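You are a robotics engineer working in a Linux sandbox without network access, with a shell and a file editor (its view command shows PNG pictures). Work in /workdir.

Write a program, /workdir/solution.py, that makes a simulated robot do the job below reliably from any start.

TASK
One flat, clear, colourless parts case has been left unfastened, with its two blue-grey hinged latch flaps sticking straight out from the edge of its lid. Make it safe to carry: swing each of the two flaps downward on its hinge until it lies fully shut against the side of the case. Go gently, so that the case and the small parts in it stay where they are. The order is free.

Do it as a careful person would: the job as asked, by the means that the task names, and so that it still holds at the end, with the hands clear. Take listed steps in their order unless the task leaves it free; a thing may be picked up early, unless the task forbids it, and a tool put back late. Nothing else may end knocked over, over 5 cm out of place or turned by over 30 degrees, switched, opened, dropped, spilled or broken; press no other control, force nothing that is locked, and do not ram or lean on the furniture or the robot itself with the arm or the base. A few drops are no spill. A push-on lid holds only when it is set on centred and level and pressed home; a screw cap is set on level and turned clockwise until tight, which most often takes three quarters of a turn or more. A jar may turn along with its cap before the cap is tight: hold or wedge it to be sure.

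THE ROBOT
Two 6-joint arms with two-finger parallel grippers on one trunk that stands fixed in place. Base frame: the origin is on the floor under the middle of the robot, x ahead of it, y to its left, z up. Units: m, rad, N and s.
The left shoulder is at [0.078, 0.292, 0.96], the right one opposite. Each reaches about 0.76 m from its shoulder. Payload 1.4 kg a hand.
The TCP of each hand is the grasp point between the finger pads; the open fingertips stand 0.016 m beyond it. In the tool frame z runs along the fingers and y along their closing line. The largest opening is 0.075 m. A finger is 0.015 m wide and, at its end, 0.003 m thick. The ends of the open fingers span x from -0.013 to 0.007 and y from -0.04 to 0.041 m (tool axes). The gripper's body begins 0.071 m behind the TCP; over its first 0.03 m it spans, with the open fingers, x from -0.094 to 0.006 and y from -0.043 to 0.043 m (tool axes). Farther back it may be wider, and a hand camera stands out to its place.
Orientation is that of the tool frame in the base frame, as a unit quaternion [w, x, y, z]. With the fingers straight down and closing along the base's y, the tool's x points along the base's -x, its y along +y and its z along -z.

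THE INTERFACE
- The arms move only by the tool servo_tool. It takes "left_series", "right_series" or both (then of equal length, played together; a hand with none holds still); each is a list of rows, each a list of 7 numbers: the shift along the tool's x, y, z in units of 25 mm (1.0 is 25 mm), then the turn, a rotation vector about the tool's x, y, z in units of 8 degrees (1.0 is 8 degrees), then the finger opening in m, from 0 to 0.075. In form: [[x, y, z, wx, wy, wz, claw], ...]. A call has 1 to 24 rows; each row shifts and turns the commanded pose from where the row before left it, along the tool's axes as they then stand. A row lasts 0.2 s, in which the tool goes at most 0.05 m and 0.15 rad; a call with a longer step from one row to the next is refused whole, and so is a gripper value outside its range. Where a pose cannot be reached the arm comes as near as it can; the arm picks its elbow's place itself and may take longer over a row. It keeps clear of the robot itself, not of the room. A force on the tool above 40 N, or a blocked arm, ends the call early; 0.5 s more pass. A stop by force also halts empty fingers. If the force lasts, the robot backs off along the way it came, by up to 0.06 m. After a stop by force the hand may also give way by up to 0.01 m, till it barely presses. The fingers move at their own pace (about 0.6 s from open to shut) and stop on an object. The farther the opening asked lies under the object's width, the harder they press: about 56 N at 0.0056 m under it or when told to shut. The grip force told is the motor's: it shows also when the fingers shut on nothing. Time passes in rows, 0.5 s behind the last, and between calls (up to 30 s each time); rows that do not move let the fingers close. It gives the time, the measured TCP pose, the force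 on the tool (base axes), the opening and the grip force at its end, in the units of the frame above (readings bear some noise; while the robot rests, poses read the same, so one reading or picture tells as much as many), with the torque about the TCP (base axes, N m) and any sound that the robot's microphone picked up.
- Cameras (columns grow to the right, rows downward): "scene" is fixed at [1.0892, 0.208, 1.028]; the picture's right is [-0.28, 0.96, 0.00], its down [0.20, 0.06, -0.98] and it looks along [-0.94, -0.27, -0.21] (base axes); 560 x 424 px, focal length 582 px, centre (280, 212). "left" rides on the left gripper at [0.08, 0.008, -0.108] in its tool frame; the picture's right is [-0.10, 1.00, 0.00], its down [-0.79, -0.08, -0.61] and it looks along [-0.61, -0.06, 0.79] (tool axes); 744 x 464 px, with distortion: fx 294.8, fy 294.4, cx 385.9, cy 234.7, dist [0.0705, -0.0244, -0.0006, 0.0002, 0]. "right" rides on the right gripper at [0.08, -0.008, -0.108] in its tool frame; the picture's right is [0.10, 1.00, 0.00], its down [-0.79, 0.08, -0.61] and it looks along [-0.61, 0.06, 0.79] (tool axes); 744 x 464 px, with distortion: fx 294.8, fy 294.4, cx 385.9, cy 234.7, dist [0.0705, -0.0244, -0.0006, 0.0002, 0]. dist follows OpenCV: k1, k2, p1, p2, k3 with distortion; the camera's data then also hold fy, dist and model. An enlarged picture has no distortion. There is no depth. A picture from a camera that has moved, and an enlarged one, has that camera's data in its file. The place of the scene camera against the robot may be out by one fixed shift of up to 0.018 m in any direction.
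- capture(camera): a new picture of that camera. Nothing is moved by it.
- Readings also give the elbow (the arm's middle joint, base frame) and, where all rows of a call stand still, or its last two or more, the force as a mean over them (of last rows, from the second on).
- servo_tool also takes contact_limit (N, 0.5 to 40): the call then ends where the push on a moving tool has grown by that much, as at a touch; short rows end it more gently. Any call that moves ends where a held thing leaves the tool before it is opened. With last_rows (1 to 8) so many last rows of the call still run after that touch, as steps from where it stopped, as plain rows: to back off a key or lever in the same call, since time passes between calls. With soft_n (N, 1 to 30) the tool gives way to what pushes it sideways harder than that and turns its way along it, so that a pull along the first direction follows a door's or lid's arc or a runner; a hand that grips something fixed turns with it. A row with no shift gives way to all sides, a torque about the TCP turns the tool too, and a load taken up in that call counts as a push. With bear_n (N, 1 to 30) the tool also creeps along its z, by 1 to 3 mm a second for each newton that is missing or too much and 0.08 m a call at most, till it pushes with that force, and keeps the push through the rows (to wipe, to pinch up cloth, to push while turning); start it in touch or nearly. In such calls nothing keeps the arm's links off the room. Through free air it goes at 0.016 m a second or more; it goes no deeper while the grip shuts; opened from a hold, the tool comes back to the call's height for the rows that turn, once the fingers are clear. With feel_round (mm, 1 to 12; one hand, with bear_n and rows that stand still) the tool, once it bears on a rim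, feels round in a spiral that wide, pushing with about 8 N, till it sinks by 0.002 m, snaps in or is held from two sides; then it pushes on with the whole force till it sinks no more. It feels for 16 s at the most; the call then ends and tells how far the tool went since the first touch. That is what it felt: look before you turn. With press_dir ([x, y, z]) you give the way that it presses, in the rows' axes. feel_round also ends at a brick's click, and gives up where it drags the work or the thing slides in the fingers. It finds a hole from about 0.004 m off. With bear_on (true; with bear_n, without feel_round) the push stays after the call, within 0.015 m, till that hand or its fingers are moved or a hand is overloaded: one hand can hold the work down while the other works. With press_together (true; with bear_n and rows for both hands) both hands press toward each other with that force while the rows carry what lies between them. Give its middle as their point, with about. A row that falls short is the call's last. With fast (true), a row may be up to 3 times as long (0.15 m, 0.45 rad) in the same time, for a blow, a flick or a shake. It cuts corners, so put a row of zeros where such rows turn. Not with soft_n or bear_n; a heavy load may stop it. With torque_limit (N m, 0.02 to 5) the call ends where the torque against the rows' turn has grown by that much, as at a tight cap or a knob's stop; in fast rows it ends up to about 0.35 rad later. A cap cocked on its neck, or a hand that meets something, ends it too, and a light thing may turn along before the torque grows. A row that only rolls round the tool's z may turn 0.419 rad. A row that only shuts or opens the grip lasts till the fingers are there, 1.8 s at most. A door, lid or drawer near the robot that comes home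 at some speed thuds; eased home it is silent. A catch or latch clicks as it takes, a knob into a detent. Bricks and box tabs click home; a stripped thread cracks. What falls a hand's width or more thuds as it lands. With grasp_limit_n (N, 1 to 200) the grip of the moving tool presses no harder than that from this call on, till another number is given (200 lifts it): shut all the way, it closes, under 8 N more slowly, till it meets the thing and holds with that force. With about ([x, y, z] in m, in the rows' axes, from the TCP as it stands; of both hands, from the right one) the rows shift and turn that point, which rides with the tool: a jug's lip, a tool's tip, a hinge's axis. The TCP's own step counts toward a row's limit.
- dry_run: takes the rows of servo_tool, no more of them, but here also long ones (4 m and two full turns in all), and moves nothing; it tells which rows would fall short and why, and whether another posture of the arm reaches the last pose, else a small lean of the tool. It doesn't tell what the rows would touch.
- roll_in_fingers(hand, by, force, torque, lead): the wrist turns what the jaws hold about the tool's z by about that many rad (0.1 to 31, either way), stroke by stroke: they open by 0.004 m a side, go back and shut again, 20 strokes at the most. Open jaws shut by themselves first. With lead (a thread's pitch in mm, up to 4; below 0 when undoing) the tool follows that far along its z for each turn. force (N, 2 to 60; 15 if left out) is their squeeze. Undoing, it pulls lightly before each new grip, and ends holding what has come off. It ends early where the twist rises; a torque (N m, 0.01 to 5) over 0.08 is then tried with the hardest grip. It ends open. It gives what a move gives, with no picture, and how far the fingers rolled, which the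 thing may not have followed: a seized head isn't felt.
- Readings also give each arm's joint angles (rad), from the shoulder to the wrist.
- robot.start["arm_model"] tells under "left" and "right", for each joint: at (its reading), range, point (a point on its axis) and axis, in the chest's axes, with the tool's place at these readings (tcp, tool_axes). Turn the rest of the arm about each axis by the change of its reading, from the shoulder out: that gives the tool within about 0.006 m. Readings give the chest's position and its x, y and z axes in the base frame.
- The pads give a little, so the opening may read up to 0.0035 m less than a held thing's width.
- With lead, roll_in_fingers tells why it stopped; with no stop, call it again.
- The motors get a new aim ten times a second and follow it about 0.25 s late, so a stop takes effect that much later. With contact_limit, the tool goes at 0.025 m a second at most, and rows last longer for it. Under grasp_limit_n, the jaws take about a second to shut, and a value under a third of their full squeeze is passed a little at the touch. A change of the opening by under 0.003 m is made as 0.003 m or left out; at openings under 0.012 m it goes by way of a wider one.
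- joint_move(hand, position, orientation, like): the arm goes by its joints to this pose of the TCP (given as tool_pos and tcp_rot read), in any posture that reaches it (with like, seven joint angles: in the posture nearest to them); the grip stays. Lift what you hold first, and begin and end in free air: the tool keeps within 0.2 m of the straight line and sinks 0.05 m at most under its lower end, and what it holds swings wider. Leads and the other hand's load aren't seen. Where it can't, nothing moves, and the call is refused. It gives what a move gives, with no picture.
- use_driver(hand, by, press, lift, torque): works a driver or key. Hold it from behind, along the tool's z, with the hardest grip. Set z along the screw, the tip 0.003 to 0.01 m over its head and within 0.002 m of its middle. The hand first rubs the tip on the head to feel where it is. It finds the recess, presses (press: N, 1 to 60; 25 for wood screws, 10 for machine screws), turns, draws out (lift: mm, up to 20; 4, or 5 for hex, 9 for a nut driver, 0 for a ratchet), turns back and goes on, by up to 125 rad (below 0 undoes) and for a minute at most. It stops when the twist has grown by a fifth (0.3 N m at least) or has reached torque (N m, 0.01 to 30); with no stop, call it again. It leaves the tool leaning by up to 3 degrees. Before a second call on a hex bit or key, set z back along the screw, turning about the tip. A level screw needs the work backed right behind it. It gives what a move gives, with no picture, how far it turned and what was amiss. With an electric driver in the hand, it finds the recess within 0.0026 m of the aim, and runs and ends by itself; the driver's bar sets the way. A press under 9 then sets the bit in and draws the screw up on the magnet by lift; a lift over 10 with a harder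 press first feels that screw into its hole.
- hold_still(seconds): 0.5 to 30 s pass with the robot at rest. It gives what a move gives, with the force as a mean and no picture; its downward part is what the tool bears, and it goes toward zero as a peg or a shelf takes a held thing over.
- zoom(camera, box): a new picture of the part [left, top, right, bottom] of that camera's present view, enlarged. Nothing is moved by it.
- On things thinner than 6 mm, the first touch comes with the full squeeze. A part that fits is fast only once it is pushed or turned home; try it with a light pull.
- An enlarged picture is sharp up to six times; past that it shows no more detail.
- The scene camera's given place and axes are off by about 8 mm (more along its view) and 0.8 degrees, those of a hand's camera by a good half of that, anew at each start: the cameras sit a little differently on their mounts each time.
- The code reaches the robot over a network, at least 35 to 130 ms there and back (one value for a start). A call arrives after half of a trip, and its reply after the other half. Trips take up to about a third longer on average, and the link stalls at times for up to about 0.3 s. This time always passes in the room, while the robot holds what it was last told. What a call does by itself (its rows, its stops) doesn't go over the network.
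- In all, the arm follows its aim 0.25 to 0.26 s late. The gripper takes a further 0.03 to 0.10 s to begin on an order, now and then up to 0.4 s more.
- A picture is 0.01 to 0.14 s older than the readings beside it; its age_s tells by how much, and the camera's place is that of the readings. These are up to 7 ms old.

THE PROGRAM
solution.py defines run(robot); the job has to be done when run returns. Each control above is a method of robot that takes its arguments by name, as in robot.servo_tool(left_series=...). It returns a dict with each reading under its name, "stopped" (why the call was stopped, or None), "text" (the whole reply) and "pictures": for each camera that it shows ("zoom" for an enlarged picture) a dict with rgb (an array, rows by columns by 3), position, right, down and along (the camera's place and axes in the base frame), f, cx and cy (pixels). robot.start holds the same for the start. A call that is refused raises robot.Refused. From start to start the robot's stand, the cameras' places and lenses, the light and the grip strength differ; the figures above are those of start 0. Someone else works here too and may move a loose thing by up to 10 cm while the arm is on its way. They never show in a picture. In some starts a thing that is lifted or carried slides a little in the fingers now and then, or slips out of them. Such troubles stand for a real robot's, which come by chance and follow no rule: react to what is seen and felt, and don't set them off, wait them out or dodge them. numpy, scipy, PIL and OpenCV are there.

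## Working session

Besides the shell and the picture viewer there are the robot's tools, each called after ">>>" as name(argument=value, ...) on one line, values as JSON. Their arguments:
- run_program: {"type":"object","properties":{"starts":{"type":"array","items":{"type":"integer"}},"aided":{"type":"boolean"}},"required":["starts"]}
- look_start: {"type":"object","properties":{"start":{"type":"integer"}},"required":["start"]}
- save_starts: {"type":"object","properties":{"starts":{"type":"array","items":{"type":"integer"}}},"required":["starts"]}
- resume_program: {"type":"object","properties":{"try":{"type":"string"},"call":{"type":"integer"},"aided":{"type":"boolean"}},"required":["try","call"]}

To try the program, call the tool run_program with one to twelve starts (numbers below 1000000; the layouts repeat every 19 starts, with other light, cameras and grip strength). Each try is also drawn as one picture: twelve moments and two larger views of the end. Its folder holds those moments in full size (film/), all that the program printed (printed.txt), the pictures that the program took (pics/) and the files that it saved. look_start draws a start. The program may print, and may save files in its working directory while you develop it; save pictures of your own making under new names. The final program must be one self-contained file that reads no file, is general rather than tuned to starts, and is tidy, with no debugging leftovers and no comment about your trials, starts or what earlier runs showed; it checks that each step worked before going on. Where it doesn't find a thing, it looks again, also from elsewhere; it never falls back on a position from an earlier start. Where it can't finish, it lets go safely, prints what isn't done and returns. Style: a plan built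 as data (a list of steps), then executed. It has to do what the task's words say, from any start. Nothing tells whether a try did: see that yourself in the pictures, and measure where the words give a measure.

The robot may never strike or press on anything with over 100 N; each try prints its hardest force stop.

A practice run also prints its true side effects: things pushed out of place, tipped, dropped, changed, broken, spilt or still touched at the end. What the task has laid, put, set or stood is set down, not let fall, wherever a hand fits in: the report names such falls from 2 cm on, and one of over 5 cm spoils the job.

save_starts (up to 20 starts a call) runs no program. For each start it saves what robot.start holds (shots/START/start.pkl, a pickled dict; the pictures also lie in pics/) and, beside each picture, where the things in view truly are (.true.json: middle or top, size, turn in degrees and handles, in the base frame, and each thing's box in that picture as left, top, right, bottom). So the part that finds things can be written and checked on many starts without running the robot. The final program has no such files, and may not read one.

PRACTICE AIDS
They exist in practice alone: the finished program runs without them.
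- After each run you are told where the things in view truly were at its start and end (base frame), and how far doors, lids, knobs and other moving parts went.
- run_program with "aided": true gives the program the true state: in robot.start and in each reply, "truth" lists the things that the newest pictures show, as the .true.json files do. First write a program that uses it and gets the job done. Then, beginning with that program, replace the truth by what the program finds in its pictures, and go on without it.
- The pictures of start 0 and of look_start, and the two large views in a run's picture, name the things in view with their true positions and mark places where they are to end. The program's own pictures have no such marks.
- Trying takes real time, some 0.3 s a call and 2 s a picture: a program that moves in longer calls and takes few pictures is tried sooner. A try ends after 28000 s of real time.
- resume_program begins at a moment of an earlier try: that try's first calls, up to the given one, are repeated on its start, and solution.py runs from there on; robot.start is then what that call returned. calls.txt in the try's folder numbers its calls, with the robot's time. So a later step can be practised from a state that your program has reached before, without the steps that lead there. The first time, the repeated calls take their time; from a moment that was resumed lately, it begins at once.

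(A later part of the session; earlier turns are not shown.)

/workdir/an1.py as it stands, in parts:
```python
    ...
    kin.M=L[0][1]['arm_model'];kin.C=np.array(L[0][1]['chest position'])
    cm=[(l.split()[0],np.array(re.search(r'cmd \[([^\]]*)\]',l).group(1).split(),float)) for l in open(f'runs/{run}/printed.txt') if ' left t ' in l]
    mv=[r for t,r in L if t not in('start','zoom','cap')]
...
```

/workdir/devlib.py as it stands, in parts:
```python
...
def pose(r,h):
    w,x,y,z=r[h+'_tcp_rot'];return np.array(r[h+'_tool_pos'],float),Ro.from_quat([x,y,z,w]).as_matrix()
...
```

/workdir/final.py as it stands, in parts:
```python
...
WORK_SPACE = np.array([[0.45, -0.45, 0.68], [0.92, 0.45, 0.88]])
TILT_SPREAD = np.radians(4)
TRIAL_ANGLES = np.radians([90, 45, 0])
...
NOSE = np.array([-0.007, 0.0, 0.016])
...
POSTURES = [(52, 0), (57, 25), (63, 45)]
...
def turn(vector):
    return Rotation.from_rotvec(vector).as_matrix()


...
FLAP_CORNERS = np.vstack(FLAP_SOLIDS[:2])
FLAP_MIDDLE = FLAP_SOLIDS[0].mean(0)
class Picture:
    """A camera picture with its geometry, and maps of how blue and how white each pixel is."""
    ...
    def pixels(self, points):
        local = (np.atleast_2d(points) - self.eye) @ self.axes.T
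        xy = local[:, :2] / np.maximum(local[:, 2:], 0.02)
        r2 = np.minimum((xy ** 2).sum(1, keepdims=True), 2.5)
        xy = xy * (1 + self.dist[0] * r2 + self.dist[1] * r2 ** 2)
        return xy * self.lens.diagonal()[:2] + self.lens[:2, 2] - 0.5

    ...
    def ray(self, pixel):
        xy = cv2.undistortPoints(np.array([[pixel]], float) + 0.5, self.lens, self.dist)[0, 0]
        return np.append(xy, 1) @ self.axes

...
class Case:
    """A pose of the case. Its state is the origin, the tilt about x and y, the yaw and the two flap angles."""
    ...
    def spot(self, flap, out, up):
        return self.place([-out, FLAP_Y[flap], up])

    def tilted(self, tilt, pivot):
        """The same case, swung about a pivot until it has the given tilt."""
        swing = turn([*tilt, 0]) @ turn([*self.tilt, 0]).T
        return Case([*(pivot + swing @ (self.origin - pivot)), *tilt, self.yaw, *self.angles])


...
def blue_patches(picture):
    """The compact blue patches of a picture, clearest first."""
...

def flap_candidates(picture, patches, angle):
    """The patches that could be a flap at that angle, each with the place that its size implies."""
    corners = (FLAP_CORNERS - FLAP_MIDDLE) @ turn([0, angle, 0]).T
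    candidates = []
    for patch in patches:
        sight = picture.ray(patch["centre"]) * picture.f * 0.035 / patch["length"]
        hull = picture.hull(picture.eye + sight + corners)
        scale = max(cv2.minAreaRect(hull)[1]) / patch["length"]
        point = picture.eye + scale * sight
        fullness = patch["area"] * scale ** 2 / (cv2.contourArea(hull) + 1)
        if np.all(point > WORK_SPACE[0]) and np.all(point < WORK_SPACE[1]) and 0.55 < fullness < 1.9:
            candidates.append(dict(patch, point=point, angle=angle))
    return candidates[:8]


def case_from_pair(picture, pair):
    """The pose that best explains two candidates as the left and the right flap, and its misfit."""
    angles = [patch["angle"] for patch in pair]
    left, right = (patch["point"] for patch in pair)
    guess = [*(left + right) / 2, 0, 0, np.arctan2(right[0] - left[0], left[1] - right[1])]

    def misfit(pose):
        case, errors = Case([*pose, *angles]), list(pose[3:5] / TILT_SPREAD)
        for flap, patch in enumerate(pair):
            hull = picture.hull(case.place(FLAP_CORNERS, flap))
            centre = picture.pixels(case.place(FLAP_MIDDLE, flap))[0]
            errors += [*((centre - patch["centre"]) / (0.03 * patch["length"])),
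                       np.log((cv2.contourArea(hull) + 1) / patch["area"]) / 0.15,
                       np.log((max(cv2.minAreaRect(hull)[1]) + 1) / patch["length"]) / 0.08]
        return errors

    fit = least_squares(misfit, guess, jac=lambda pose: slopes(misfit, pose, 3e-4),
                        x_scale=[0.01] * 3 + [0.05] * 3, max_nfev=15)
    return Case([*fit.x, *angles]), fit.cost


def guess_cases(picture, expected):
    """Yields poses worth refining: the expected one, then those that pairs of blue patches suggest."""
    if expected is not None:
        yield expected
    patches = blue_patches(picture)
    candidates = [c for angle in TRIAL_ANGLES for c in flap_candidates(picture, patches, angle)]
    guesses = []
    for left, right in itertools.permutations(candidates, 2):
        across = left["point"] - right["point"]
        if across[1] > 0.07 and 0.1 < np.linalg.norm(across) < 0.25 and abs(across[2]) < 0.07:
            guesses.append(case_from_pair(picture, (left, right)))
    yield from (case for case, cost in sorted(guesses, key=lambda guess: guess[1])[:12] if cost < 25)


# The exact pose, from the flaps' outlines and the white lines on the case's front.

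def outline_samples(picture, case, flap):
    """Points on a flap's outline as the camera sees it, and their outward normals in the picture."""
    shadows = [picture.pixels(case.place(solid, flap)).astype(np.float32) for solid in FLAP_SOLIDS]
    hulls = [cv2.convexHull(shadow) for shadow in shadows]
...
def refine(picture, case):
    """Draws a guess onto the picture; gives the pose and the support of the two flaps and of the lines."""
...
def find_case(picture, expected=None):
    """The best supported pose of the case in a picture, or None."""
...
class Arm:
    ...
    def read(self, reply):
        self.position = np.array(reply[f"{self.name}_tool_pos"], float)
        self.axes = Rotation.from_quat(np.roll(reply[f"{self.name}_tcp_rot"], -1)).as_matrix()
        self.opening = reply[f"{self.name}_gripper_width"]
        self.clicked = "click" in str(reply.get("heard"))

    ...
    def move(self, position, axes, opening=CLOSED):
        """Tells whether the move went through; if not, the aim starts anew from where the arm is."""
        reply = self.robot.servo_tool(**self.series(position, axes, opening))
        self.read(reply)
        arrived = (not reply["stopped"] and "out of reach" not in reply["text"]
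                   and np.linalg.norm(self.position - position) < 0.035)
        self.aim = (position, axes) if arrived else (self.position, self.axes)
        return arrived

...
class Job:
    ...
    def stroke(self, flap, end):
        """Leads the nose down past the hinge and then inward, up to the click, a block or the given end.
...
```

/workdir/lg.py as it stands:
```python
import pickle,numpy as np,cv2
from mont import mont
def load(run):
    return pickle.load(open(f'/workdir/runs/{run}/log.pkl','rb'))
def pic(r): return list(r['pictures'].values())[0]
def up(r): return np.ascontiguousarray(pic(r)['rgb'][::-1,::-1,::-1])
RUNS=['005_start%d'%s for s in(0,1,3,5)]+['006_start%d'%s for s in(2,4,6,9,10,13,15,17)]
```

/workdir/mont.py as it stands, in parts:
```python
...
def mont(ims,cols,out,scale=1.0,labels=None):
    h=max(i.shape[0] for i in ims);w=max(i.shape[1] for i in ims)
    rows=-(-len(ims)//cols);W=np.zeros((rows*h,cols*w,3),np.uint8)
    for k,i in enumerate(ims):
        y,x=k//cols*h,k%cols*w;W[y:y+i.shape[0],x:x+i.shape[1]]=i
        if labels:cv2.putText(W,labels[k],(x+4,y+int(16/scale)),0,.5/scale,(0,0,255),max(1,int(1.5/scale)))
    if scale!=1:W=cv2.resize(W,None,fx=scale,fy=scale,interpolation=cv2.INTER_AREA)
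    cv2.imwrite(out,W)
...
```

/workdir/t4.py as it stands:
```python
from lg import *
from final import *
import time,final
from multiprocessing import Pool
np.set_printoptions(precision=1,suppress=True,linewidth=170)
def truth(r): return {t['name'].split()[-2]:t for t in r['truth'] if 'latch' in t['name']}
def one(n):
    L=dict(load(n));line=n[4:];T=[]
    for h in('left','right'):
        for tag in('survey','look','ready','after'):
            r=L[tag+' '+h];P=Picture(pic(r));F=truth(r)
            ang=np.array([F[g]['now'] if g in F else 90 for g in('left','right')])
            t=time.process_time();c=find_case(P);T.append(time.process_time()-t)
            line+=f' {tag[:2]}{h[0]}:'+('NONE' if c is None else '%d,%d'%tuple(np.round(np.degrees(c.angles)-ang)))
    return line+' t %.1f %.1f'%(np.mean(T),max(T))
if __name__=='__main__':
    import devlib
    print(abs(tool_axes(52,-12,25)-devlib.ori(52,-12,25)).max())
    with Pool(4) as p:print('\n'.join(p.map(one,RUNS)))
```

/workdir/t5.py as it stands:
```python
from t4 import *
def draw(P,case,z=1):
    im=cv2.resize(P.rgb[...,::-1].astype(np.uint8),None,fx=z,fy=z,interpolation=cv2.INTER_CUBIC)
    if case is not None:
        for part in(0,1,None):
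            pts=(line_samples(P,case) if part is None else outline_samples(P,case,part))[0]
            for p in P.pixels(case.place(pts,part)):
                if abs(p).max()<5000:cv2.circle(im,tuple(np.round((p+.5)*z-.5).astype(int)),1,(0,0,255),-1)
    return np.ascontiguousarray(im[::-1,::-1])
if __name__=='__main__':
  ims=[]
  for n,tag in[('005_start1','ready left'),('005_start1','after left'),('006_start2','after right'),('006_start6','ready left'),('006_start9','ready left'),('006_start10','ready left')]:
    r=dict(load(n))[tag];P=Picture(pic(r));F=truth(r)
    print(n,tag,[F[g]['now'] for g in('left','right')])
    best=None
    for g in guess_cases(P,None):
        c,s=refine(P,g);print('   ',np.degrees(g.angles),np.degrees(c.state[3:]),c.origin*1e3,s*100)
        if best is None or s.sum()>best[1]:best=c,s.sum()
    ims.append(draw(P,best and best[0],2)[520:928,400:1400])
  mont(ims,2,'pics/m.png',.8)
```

View /workdir/pics/m.png

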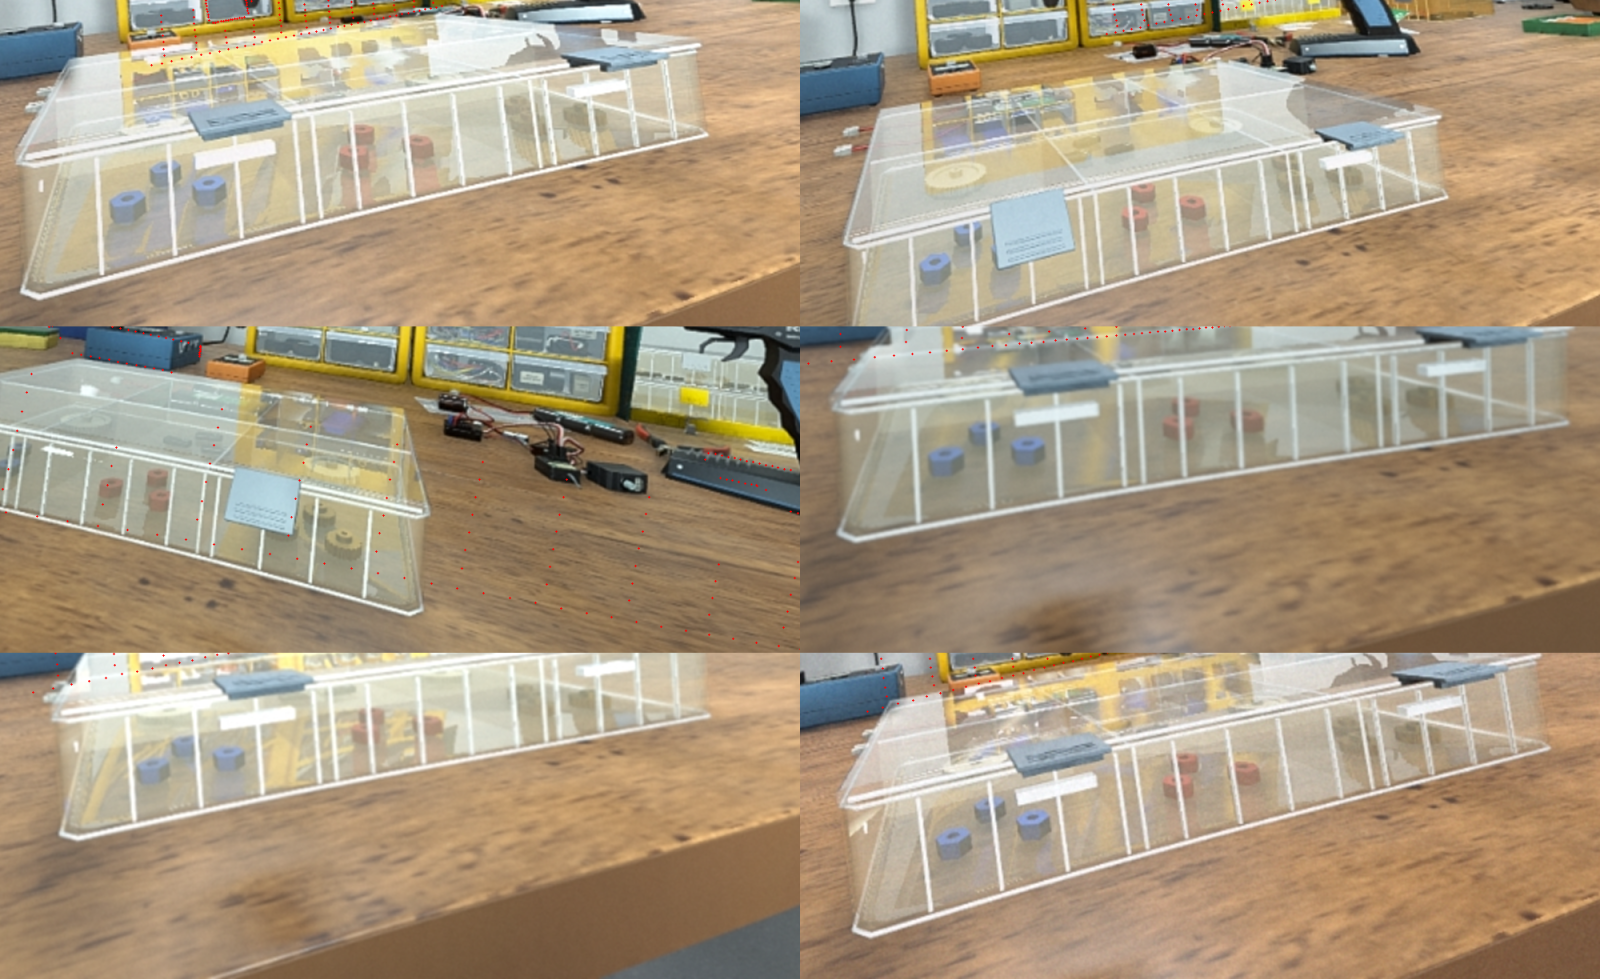

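```bash
cd /workdir && python3 - <<'EOF'
s=open('final.py').read()
old=s[s.index('def flap_candidates'):s.index('def case_from_pair')]
new='''def flap_candidates(picture, patches, angle, space):
    """The patches that could be a flap at that angle within a space, each with the place that its size implies."""
    corners = (FLAP_CORNERS - FLAP_MIDDLE) @ turn([0, angle, 0]).T
    candidates = []
    for patch in patches:
        sight = picture.ray(patch["centre"]) * picture.f * 0.035 / patch["length"]
        hull = picture.hull(picture.eye + sight + corners)
        scale = max(cv2.minAreaRect(hull)[1]) / patch["length"]
        point = picture.eye + scale * sight
        fullness = patch["area"] * scale ** 2 / (cv2.contourArea(hull) + 1)
        if np.all(point > space[0]) and np.all(point < space[1]) and 0.55 < fullness < 1.9:
            candidates.append(dict(patch, point=point, angle=angle))
    return candidates[:10]


'''
s=s.replace(old,new)
old=s[s.index('def guess_cases'):s.index('# The exact pose')]
new='''def guess_cases(picture, expected):
    """Yields poses worth refining: the expected one, those that blue patches suggest, then other flap angles."""
    space = WORK_SPACE
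    if expected is not None:
        yield expected
        space = expected.origin + NEARBY
    patches = blue_patches(picture)
    candidates = [c for angle in TRIAL_ANGLES for c in flap_candidates(picture, patches, angle, space)]
    guesses = []
    for left, right in itertools.permutations(candidates, 2):
        across = left["point"] - right["point"]
        if across[1] > 0.07 and 0.1 < np.linalg.norm(across) < 0.25 and abs(across[2]) < 0.07:
            guesses.append(case_from_pair(picture, (left, right)))
    yield from (case for case, cost in sorted(guesses, key=lambda guess: guess[1])[:16] if cost < 25)
    if expected is not None:
        yield from (Case([*expected.state[:6], *angles]) for angles in itertools.product(TRIAL_ANGLES, repeat=2))


'''
s=s.replace(old,new)
s=s.replace('''TILT_SPREAD =''','''NEARBY = np.array([[-0.15, -0.25, -0.05], [0.15, 0.25, 0.03]])
TILT_SPREAD =''',1)
open('final.py','w').write(s)
EOF
cat > t6.py <<'EOF'
from t4 import *
from devlib import pose
def one(n):
    log=load(n);line=n[4:];T=[];case=None;tilt={'left':np.zeros(2),'right':np.zeros(2)}
    for tag,r in log:
        if 'left_tool_pos' in r:mv=r
        if tag.split()[0] in('survey','look','ready','after'):
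            h=tag.split()[1];p,R=pose(mv,h);nose=p+R@NOSE
            P=Picture(pic(r));F=truth(r)
            ang=np.array([F[g]['now'] if g in F else 90 for g in('left','right')])
            e=case and case.tilted(tilt[h],nose)
            t=time.process_time();c=find_case(P,e);T.append(time.process_time()-t)
            line+=f' {tag[:2]}{h[0]}:'+('NONE' if c is None else '%d,%d'%tuple(np.round(np.degrees(c.angles)-ang)))
            if c is not None:
                tilt[h]=c.tilt;new=c.tilted((0,0),nose);i=int(h=='right')
                if case:line+='(%d)'%(1e3*np.linalg.norm(new.spot(i,0,0)-case.spot(i,0,0)))
                case=new
    return line+' t %.1f %.1f'%(np.mean(T),max(T))
if __name__=='__main__':
    with Pool(2) as p:print('\n'.join(p.map(one,RUNS)))
EOF
OMP_NUM_THREADS=1 OPENBLAS_NUM_THREADS=1 python3 t6.py
```

```text
start0 sul:0,0 sur:1,1(16) lol:1,1(11) rel:0,0(1) afl:-1,0(4) lor:0,1(15) rer:1,0(2) afr:1,-2(2) t 0.2 0.3
start1 sul:0,0 sur:0,0(13) lol:0,0(14) rel:0,-1(1) afl:-1,0(1) lor:1,1(18) rer:1,1(3) afr:1,-1(2) t 0.2 0.5
start3 sul:-1,-1 sur:0,-1(12) lol:0,0(17) rel:0,0(1) afl:-1,-1(2) lor:0,1(15) rer:1,1(0) afr:1,-1(2) t 0.2 0.5
start5 sul:0,0 sur:0,-1(13) lol:1,-1(15) rel:0,-1(2) afl:-2,0(2) lor:0,1(17) rer:0,0(4) afr:2,7(3) t 0.3 0.6
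start2 sul:1,0 sur:0,0(12) lol:1,-1(18) rel:-1,-1(1) afl:-1,0(1) lor:1,0(13) rer:1,0(1) afr:1,0(9) t 0.4 1.7
start4 sul:0,0 sur:0,0(5) lol:1,0(5) rel:0,0(1) afl:-2,0(3) lor:0,1(3) rer:1,0(3) afr:0,-2(3) t 0.2 0.7
start6 sul:-1,-1 sur:-1,1(25) lol:1,0(18) rel:-1,-1(4) afl:-2,0(4) lor:0,1(19) rer:1,1(1) afr:0,-1(4) t 0.3 0.7
start9 sul:0,-1 sur:1,0(20) lol:1,0(23) rel:-1,0(1) afl:-2,0(1) lor:0,1(20) rer:1,0(2) afr:0,-2(2) t 0.5 2.7
start10 sul:0,-1 sur:2,-3(10) lol:0,-1(14) rel:0,0(4) afl:-1,0(4) lor:0,1(8) rer:1,0(0) afr:1,-1(3) t 0.3 1.3
start13 sul:-1,-1 sur:-2,-1(28) lol:0,0(19) rel:-1,-1(4) afl:-1,-1(4) lor:0,2(24) rer:1,0(0) afr:0,-2(7) t 0.2 0.4
start15 sul:-1,-1 sur:1,-1(14) lol:1,0(13) rel:-1,-1(3) afl:-1,0(3) lor:2,-2(14) rer:1,0(1) afr:1,0(3) t 0.2 0.7
start17 sul:1,-1 sur:2,-1(13) lol:1,0(8) rel:0,0(1) afl:-1,-1(2) lor:0,2(7) rer:0,1(1) afr:1,-1(3) t 0.2 0.7
```

>>> run_program(starts=[0,1,2,5], aided=true)

```text
start 0: the program ran to its end; ended at 65 s after 70 calls; force stops 0; side effects: none; picture: runs/008_start0/film.png
truly, at the start (base frame, m): upper clear parts case left latch middle [0.626, 0.13, 0.797], turned to 90.0 degrees (shut 0.0, open 90.0); upper clear parts case right latch middle [0.626, -0.03, 0.797], turned to 90.0 degrees (shut 0.0, open 90.0); wheel hex middle [0.673, 0.134, 0.756], turned -113.0 degrees; wheel hex middle [0.675, 0.166, 0.756], turned -105.0 degrees; wheel hex middle [0.675, 0.067, 0.756], turned -96.0 degrees; wheel hex middle [0.673, 0.035, 0.756], turned -80.0 degrees; wheel hex middle [0.699, 0.149, 0.756], turned -104.0 degrees; wheel hex middle [0.699, 0.05, 0.756], turned -98.0 degrees; brass pinion middle [0.673, -0.064, 0.757], turned -98.0 degrees; brass pinion middle [0.675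, -0.032, 0.757], turned -71.0 degrees; upper clear parts case lid middle [0.73, 0.05, 0.794], turned to -0.0 degrees (shut 0.0, open 115.0); upper clear parts case middle [0.728, 0.05, 0.77], turned -90.0 degrees; brass pinion middle [0.699, -0.049, 0.757], turned -97.0 degrees; cream spur gear middle [0.772, 0.149, 0.757], turned -90.0 degrees; rod end middle [0.767, 0.067, 0.755], turned -94.0 degrees; rod end middle [0.765, 0.035, 0.755], turned -81.0 degrees
truly, at the end (base frame, m): upper clear parts case left latch middle [0.633, 0.13, 0.783], turned to -0.0 degrees (shut 0.0, open 90.0); upper clear parts case right latch middle [0.633, -0.03, 0.783], turned to 0.1 degrees (shut 0.0, open 90.0); wheel hex middle [0.675, 0.166, 0.756], turned -105.0 degrees; wheel hex middle [0.673, 0.134, 0.756], turned -113.0 degrees; wheel hex middle [0.699, 0.149, 0.756], turned -104.0 degrees; brass pinion middle [0.673, -0.064, 0.757], turned -98.0 degrees; wheel hex middle [0.675, 0.067, 0.756], turned -96.0 degrees; wheel hex middle [0.673, 0.035, 0.756], turned -80.0 degrees; brass pinion middle [0.675, -0.032, 0.757], turned -71.0 degrees; brass pinion middle [0.699, -0.049, 0.757], turned -97.0 degrees; wheel hex middle [0.699, 0.05, 0.756], turned -98.0 degrees; upper clear parts case lid middle [0.73, 0.05, 0.794], turned to -0.0 degrees (shut 0.0, open 115.0); upper clear parts case middle [0.728, 0.05, 0.77], turned -90.0 degrees; cream spur gear middle [0.772, 0.149, 0.757], turned -90.0 degrees; rod end middle [0.767, 0.067, 0.755], turned -94.0 degrees
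truly, parts that move: upper clear parts case left latch turns from 0 (shut) to 90 (open) degrees: 90 at the start, -0 to 90 on the way, -0 at the end; upper clear parts case right latch turns from 0 (shut) to 90 (open) degrees: 90 at the start, 0.1 to 90 on the way, 0.1 at the end; upper clear parts case lid turns from 0 (shut) to 115 (open) degrees: -0 at the start, -0 to -0 on the way, -0 at the end; servo spline turns from -60 (shut) to 60 (open) degrees: -0 at the start, -0 to -0 on the way, -0 at the end

start 1: the program ran to its end; ended at 60 s after 66 calls; force stops 0; side effects: none; picture: runs/008_start1/film.png
truly, at the start (base frame, m): upper clear parts case left latch middle [0.626, 0.08, 0.797], turned to 90.0 degrees (shut 0.0, open 90.0); upper clear parts case right latch middle [0.626, -0.081, 0.797], turned to 90.0 degrees (shut 0.0, open 90.0); brass pinion middle [0.673, -0.115, 0.757], turned -98.0 degrees; brass pinion middle [0.675, -0.083, 0.757], turned -71.0 degrees; brass pinion middle [0.699, -0.1, 0.757], turned -97.0 degrees; wheel hex middle [0.673, -0.015, 0.756], turned -80.0 degrees; wheel hex middle [0.675, 0.116, 0.756], turned -105.0 degrees; wheel hex middle [0.673, 0.084, 0.756], turned -113.0 degrees; wheel hex middle [0.675, 0.017, 0.756], turned -96.0 degrees; wheel hex middle [0.699, 0.0, 0.756], turned -98.0 degrees
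truly, at the end (base frame, m): upper clear parts case left latch middle [0.633, 0.08, 0.783], turned to -0.0 degrees (shut 0.0, open 90.0); upper clear parts case right latch middle [0.633, -0.081, 0.783], turned to 0.1 degrees (shut 0.0, open 90.0); brass pinion middle [0.673, -0.115, 0.757], turned -98.0 degrees; wheel hex middle [0.675, 0.116, 0.756], turned -105.0 degrees; brass pinion middle [0.675, -0.083, 0.757], turned -71.0 degrees; wheel hex middle [0.673, 0.084, 0.756], turned -113.0 degrees; brass pinion middle [0.699, -0.1, 0.757], turned -97.0 degrees; wheel hex middle [0.699, 0.099, 0.756], turned -104.0 degrees; wheel hex middle [0.673, -0.015, 0.756], turned -80.0 degrees; wheel hex middle [0.675, 0.017, 0.756], turned -96.0 degrees; wheel hex middle [0.699, 0.0, 0.756], turned -98.0 degrees; upper clear parts case lid middle [0.73, 0.0, 0.794], turned to -0.0 degrees (shut 0.0, open 115.0); cream spur gear middle [0.772, -0.1, 0.757], turned -90.0 degrees; cream spur gear middle [0.772, 0.099, 0.757], turned -90.0 degrees; upper clear parts case middle [0.728, 0.0, 0.77], turned -90.0 degrees
truly, parts that move: upper clear parts case left latch turns from 0 (shut) to 90 (open) degrees: 90 at the start, -0 to 90 on the way, -0 at the end; upper clear parts case right latch turns from 0 (shut) to 90 (open) degrees: 90 at the start, 0.1 to 90 on the way, 0.1 at the end; upper clear parts case lid turns from 0 (shut) to 115 (open) degrees: -0 at the start, -0 to -0 on the way, -0 at the end; servo spline turns from -60 (shut) to 60 (open) degrees: -0 at the start, -0 to -0 on the way, -0 at the end

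start 2: the program ran to its end; ended at 61 s after 67 calls; force stops 0; side effects: none; picture: runs/008_start2/film.png
truly, at the start (base frame, m): upper clear parts case left latch middle [0.676, 0.03, 0.797], turned to 90.0 degrees (shut 0.0, open 90.0); upper clear parts case right latch middle [0.676, -0.131, 0.797], turned to 90.0 degrees (shut 0.0, open 90.0)
truly, at the end (base frame, m): upper clear parts case left latch middle [0.683, 0.03, 0.783], turned to 0.0 degrees (shut 0.0, open 90.0); upper clear parts case right latch middle [0.683, -0.131, 0.783], turned to 0.1 degrees (shut 0.0, open 90.0); brass pinion middle [0.723, -0.165, 0.757], turned -98.0 degrees; brass pinion middle [0.725, -0.133, 0.757], turned -71.0 degrees; brass pinion middle [0.749, -0.15, 0.757], turned -97.0 degrees; wheel hex middle [0.723, -0.065, 0.756], turned -80.0 degrees; wheel hex middle [0.725, 0.066, 0.756], turned -105.0 degrees; wheel hex middle [0.725, -0.033, 0.756], turned -96.0 degrees; wheel hex middle [0.723, 0.034, 0.756], turned -113.0 degrees; wheel hex middle [0.749, -0.05, 0.756], turned -98.0 degrees; wheel hex middle [0.749, 0.049, 0.756], turned -104.0 degrees; upper clear parts case lid middle [0.78, -0.05, 0.794], turned to -0.0 degrees (shut 0.0, open 115.0)
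truly, parts that move: upper clear parts case left latch turns from 0 (shut) to 90 (open) degrees: 90 at the start, 0 to 90 on the way, 0 at the end; upper clear parts case right latch turns from 0 (shut) to 90 (open) degrees: 90 at the start, 0.1 to 90 on the way, 0.1 at the end; upper clear parts case lid turns from 0 (shut) to 115 (open) degrees: -0 at the start, -0 to -0 on the way, -0 at the end

start 5: the program ran to its end; ended at 58 s after 68 calls; force stops 0; side effects: none; picture: runs/008_start5/film.png
truly, at the start (base frame, m): upper clear parts case left latch middle [0.626, 0.08, 0.797], turned to 90.0 degrees (shut 0.0, open 90.0); upper clear parts case right latch middle [0.626, -0.081, 0.797], turned to 90.0 degrees (shut 0.0, open 90.0); brass pinion middle [0.673, -0.115, 0.757], turned -98.0 degrees; brass pinion middle [0.675, -0.083, 0.757], turned -71.0 degrees; brass pinion middle [0.699, -0.1, 0.757], turned -97.0 degrees; wheel hex middle [0.673, -0.015, 0.756], turned -80.0 degrees; wheel hex middle [0.673, 0.084, 0.756], turned -113.0 degrees; wheel hex middle [0.675, 0.116, 0.756], turned -105.0 degrees; wheel hex middle [0.675, 0.017, 0.756], turned -96.0 degrees; wheel hex middle [0.699, 0.099, 0.756], turned -104.0 degrees; wheel hex middle [0.699, 0.0, 0.756], turned -98.0 degrees
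truly, at the end (base frame, m): upper clear parts case left latch middle [0.633, 0.08, 0.783], turned to 0.0 degrees (shut 0.0, open 90.0); upper clear parts case right latch middle [0.633, -0.081, 0.783], turned to 0.1 degrees (shut 0.0, open 90.0); brass pinion middle [0.673, -0.115, 0.757], turned -98.0 degrees; wheel hex middle [0.675, 0.116, 0.756], turned -105.0 degrees; brass pinion middle [0.675, -0.083, 0.757], turned -71.0 degrees; wheel hex middle [0.673, 0.084, 0.756], turned -113.0 degrees; brass pinion middle [0.699, -0.1, 0.757], turned -97.0 degrees; wheel hex middle [0.699, 0.099, 0.756], turned -104.0 degrees; wheel hex middle [0.673, -0.015, 0.756], turned -80.0 degrees; wheel hex middle [0.675, 0.017, 0.756], turned -96.0 degrees; wheel hex middle [0.699, 0.0, 0.756], turned -98.0 degrees; upper clear parts case lid middle [0.73, 0.0, 0.794], turned to -0.0 degrees (shut 0.0, open 115.0); cream spur gear middle [0.772, -0.1, 0.757], turned -90.0 degrees; cream spur gear middle [0.772, 0.099, 0.757], turned -90.0 degrees; upper clear parts case middle [0.728, 0.0, 0.77], turned -90.0 degrees
truly, parts that move: upper clear parts case left latch turns from 0 (shut) to 90 (open) degrees: 90 at the start, 0 to 90 on the way, 0 at the end; upper clear parts case right latch turns from 0 (shut) to 90 (open) degrees: 90 at the start, 0.1 to 90 on the way, 0.1 at the end; upper clear parts case lid turns from 0 (shut) to 115 (open) degrees: -0 at the start, -0 to -0 on the way, -0 at the end; servo spline turns from -60 (shut) to 60 (open) degrees: -0 at the start, -0 to -0 on the way, -0 at the end
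```

```bash
cd /workdir && cat > rep.py <<'EOF'
import sys,glob,pickle,numpy as np
from final import *
from devlib import pose
np.set_printoptions(precision=1,suppress=True,linewidth=200)
def truth(r): return {t['name'].split()[-2]:t for t in (r or {}).get('truth',[]) if 'latch' in t['name']}
def report(d,verbose):
    log=pickle.load(open(d+'/log.pkl','rb'));line=d[5:]+' ';sh={};case=None;stroke=None;nz=0;extra=[]
    for n,k,r in log:
        if n=='zoom':nz+=1
        if n=='<measure_fingertips':sh[k['arm']]=k['shift'];line+='%s%d%s '%(k['arm'][0],nz,k['shift']*1e3);nz=0
        if n=='<observe':
            arm=k['arm'];old=case
            if k['ret']:case=Case(k['case']);line+='o%d,%d '%tuple(np.round(np.degrees(case.angles)))
            else:line+='MISS '
        if n=='<choose_posture' and k['ret']!=POSTURES[0]:line+='P%s%s '%(k['arm'][0],k['ret'])
        if n=='<hover' and not k['ret']:line+='HOVERFAIL '
        if n=='>stroke':stroke=[];flap=k[0]
        if n=='servo_tool':
            if r['stopped']:line+='STOP(%s) '%r['stopped']
            if 'out of reach' in r['text']:line+='REACH '
            if stroke is not None:
                p,R=pose(r,arm);rel=case.axes.T@(p+R@(NOSE+sh[arm])-case.spot(flap,0,0))*1e3
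                t=truth(r).get(('left','right')[flap],{}).get('now')
                stroke.append((-rel[0],rel[2],rel[1],t,r.get('heard'),np.array(r[arm+'_force'])))
        if n=='<stroke':
            s=stroke[:-1];line+='[%s n%d end %.1f,%.1f y%.0f %s out@hinge %.1f..%.1f] '%(arm[0],len(s),s[-1][0],s[-1][1],s[-1][2],s[-1][4],min([x[0] for x in s if -3<x[1]<20] or [0]),max([x[0] for x in s if -3<x[1]<20] or [0]))
            extra.append('    '+' '.join('%.0f,%.0f%s'%(x[0],x[1],'' if x[3] is None or x[3]==90 else ':%d'%x[3]) for x in stroke));stroke=None
    print(line,open(d+'/printed.txt').read().strip())
    if verbose:print('\n'.join(extra))
for d in sorted(glob.glob('runs/%s_*'%sys.argv[1]),key=lambda d:int(d.split('start')[1])):report(d,len(sys.argv)>2)
EOF
python3 rep.py 008 v
```

```text
008_start0 l2[ 2.9 -1.2  0.4] r2[-0.4 -1.4 -0.2] o90,90 o90,90 o90,89 [l n15 end 8.4,-10.1 y-0 click out@hinge 9.7..11.2] o-2,90 o1,91 o1,91 [r n15 end 8.5,-10.2 y0 click out@hinge 9.4..11.2] o1,1 MISS o-2,0  
    11,40 10,34 8,31 7,28 10,20 10,16:88 10,14:82 10,6:51 10,4:44 11,-1:36 12,-4:25 13,-9:20 13,-12:19 13,-13:17 8,-10:0 28,11:0
    12,37 10,36 9,29 8,28 10,21 10,16:88 9,14:81 10,8:58 10,3:46 11,-2:39 12,-6:32 13,-10:25 14,-11:24 10,-13:14 8,-10:0 28,7:0
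008_start1 l2[ 0.7  1.7 -0.5] r2[0.6 3.4 2.4] o90,90 o90,89 o90,89 [l n15 end 8.2,-11.5 y-0 click out@hinge 9.4..11.5] o-1,90 o1,89 o1,90 [r n14 end 9.9,-11.2 y1 click out@hinge 10.3..11.3] o0,-1 o1,-1  
    10,41 9,37 11,29 11,24 11,18 10,16:89 9,14:81 10,7:56 11,2:44 12,-1:38 11,-5:27 12,-8:21 13,-12:19 12,-14:14 8,-11:0 27,10:0
    10,41 9,36 10,30 11,23 11,19 11,16:86 10,13:75 10,7:56 10,4:48 10,-0:38 12,-5:33 13,-9:27 14,-14:23 10,-11:0 28,9:0
008_start2 l2[ 1.1  0.9 -4.8] r2[-4.2  4.4  7.1] o90,89 o91,90 o90,89 [l n15 end 10.6,-14.7 y-0 click out@hinge 9.5..11.4] o-1,89 o0,90 o1,90 [r n15 end 8.8,-11.2 y0 click out@hinge 10.4..11.4] o0,-1 o-1,0  
    9,41 7,39 10,28 12,23 11,18 11,16 10,14:80 10,9:62 10,3:46 10,-1:36 10,-3:28 11,-7:20 12,-10:16 13,-15:16 11,-15:0 29,5:0
    10,39 7,39 9,33 10,24 11,20 11,15:84 11,10:69 11,9:65 10,4:51 11,-1:39 11,-3:36 12,-10:23 12,-11:23 11,-14:15 9,-11:0 27,11:0
008_start5 l2[-3.  -0.2 10.6] r2[-3.5  2.4  1.8] o90,90 o91,90 o89,89 [l n15 end 8.8,-10.7 y-0 click out@hinge 9.8..10.6] o-1,89 o0,91 o1,90 [r n16 end 6.4,-9.1 y1 click out@hinge 9.6..11.9] o0,-1 o1,-1  
    10,40 8,36 7,34 9,24 10,20 10,16:89 10,13:78 11,8:57 10,3:44 10,-1:34 11,-4:26 13,-11:19 13,-11:19 12,-15:14 9,-11:0 28,9:0
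    11,40 9,37 7,35 10,24 10,20 10,15:88 10,13:81 11,8:63 11,3:50 12,-1:43 13,-8:34 13,-10:30 13,-11:27 10,-12:13 9,-12:13 6,-9:0 28,10:0
```

View /workdir/runs/008_start2/film.png

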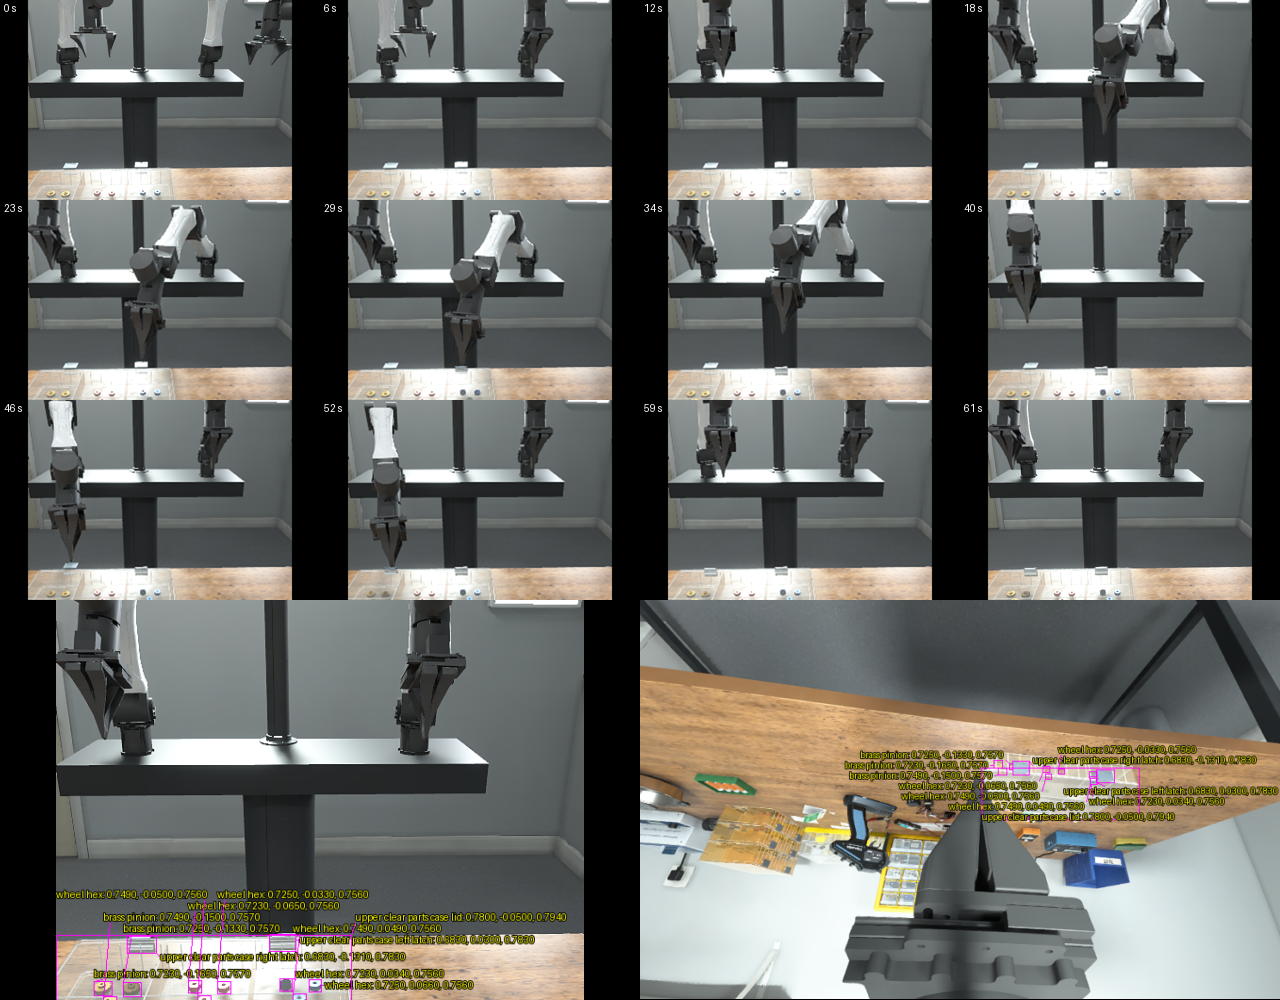

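```bash
cd /workdir && cat > miss.py <<'EOF'
import sys,glob
from t5 import *
from devlib import pose
ims=[];lab=[]
for d in sorted(glob.glob('runs/%s_*'%sys.argv[1])):
    log=pickle.load(open(d+'/log.pkl','rb'));case=None;tilt={'left':np.zeros(2),'right':np.zeros(2)};sh={}
    for n,k,r in log:
        if n=='servo_tool':mv=r
        if n=='capture':cap=r
        if n=='<measure_fingertips':sh[k['arm']]=k['shift']
        if n=='<observe':
            h=k['arm']
            if not k['ret']:
                p,R=pose(mv,h);P=Picture(pic(cap));e=case and case.tilted(tilt[h],p+R@(NOSE+sh[h]));best=None;print(d,h,p*1e3)
                out=[]
                for g in guess_cases(P,e):
                    c,s=refine(P,g);out.append((s.sum(),c,s))
                out.sort(key=lambda o:-o[0])
                for _,c,s in out[:3]:print('   ',np.degrees(c.state[3:]),c.origin*1e3,s*100)
                ims.append(draw(P,out[0][1] if out else None,2)[400:928,300:1300]);ims.append(draw(P,None,2)[400:928,300:1300]);lab+=[d]*2
            else:case=Case(k['case']);tilt[h]=k['tilt']
if ims:mont(ims[:8],2,'pics/m.png',.8,lab)
EOF
OMP_NUM_THREADS=1 python3 miss.py 008
```

```text
runs/008_start0 right [ 500.3 -129.4  972.4]
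    [-0.3535  2.1232 -3.7824  5.3554  3.5071] [668.7609  75.4255 794.703 ] [84.7826 61.7021 41.3462]
    [ 1.0868 -1.7296 -1.8979 -1.6839 -1.4108] [650.5804  67.2332 808.1122] [57.7778 63.8298 41.2844]
    [ 1.1379 -1.6773 -1.8516 -1.4719 -1.3799] [650.8111  67.3462 807.9597] [57.7778 63.8298 41.2844]
```

View /workdir/pics/m.png

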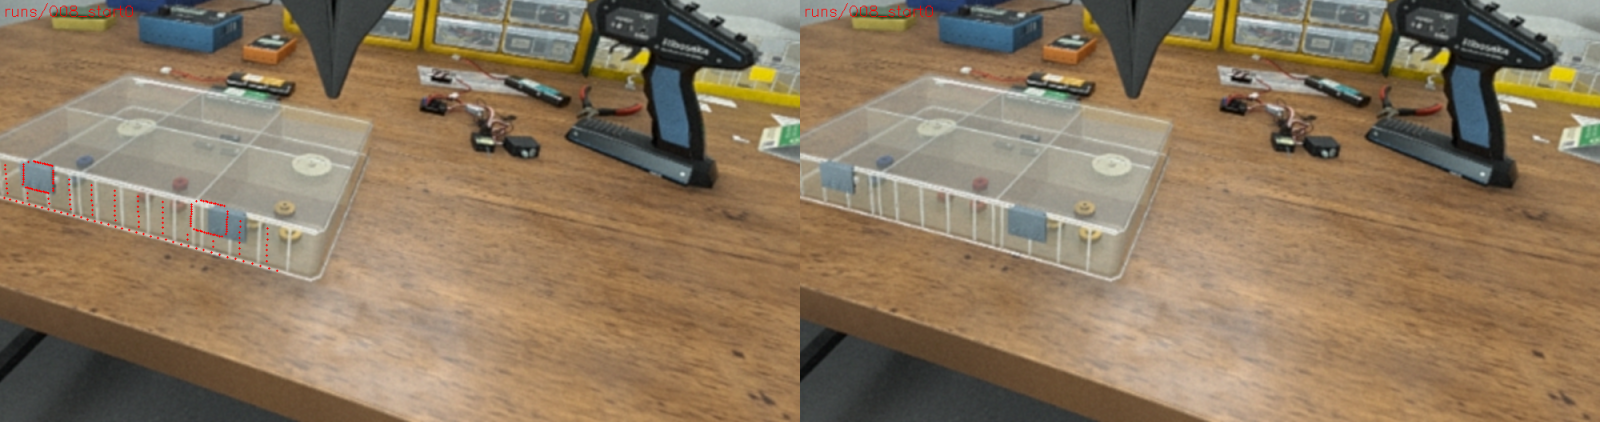

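```bash
cd /workdir && cat > t7.py <<'EOF'
from t5 import *
log=pickle.load(open('runs/008_start0/log.pkl','rb'))
for n,k,r in log:
    if n=='capture':cap=r
    if n=='<observe' and not k['ret']:break
P=Picture(pic(cap));F=truth(cap)
for g in F:
    px=P.pixels(F[g]['centre'])[0];print(g,px)
    for p in blue_patches(P):
        if np.linalg.norm(p['centre']-px)<30:print('   ',p,[c['point'] for a in TRIAL_ANGLES for c in flap_candidates(P,[p],a,WORK_SPACE)])
b=np.clip((P.blue+.4)*255,0,255).astype(np.uint8)
cv2.imwrite('pics/m.png',cv2.resize(cv2.applyColorMap(b,cv2.COLORMAP_TURBO)[::-1,::-1][200:400,100:450],None,fx=4,fy=4,interpolation=cv2.INTER_NEAREST))
ps=blue_patches(P);print(len(ps))
for a in TRIAL_ANGLES:print([tuple(np.round(c['centre']).astype(int).tolist()) for c in flap_candidates(P,ps,a,WORK_SPACE)])
EOF
python3 t7.py
```

```text
left [576.5 132.2]
    {'centre': array([569.9, 153.5]), 'area': 336.48528122901917, 'length': 21.0, 'contrast': 0.22805623710155487} [array([0.7, 0.2, 0.7]), array([0.7, 0.2, 0.8])]
    {'centre': array([570.6, 153. ]), 'area': 184.0710676908493, 'length': 16.0, 'contrast': 0.06911507248878479} []
right [453.6 105.7]
    {'centre': array([451.3, 124.2]), 'area': 466.6923879981041, 'length': 24.0, 'contrast': 0.2335435003042221} [array([ 0.7, -0. ,  0.8]), array([ 0.7, -0. ,  0.8])]
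42
[(256, 207)]
[(451, 124), (570, 153), (434, 204)]
[(451, 124), (570, 153), (434, 204)]
```

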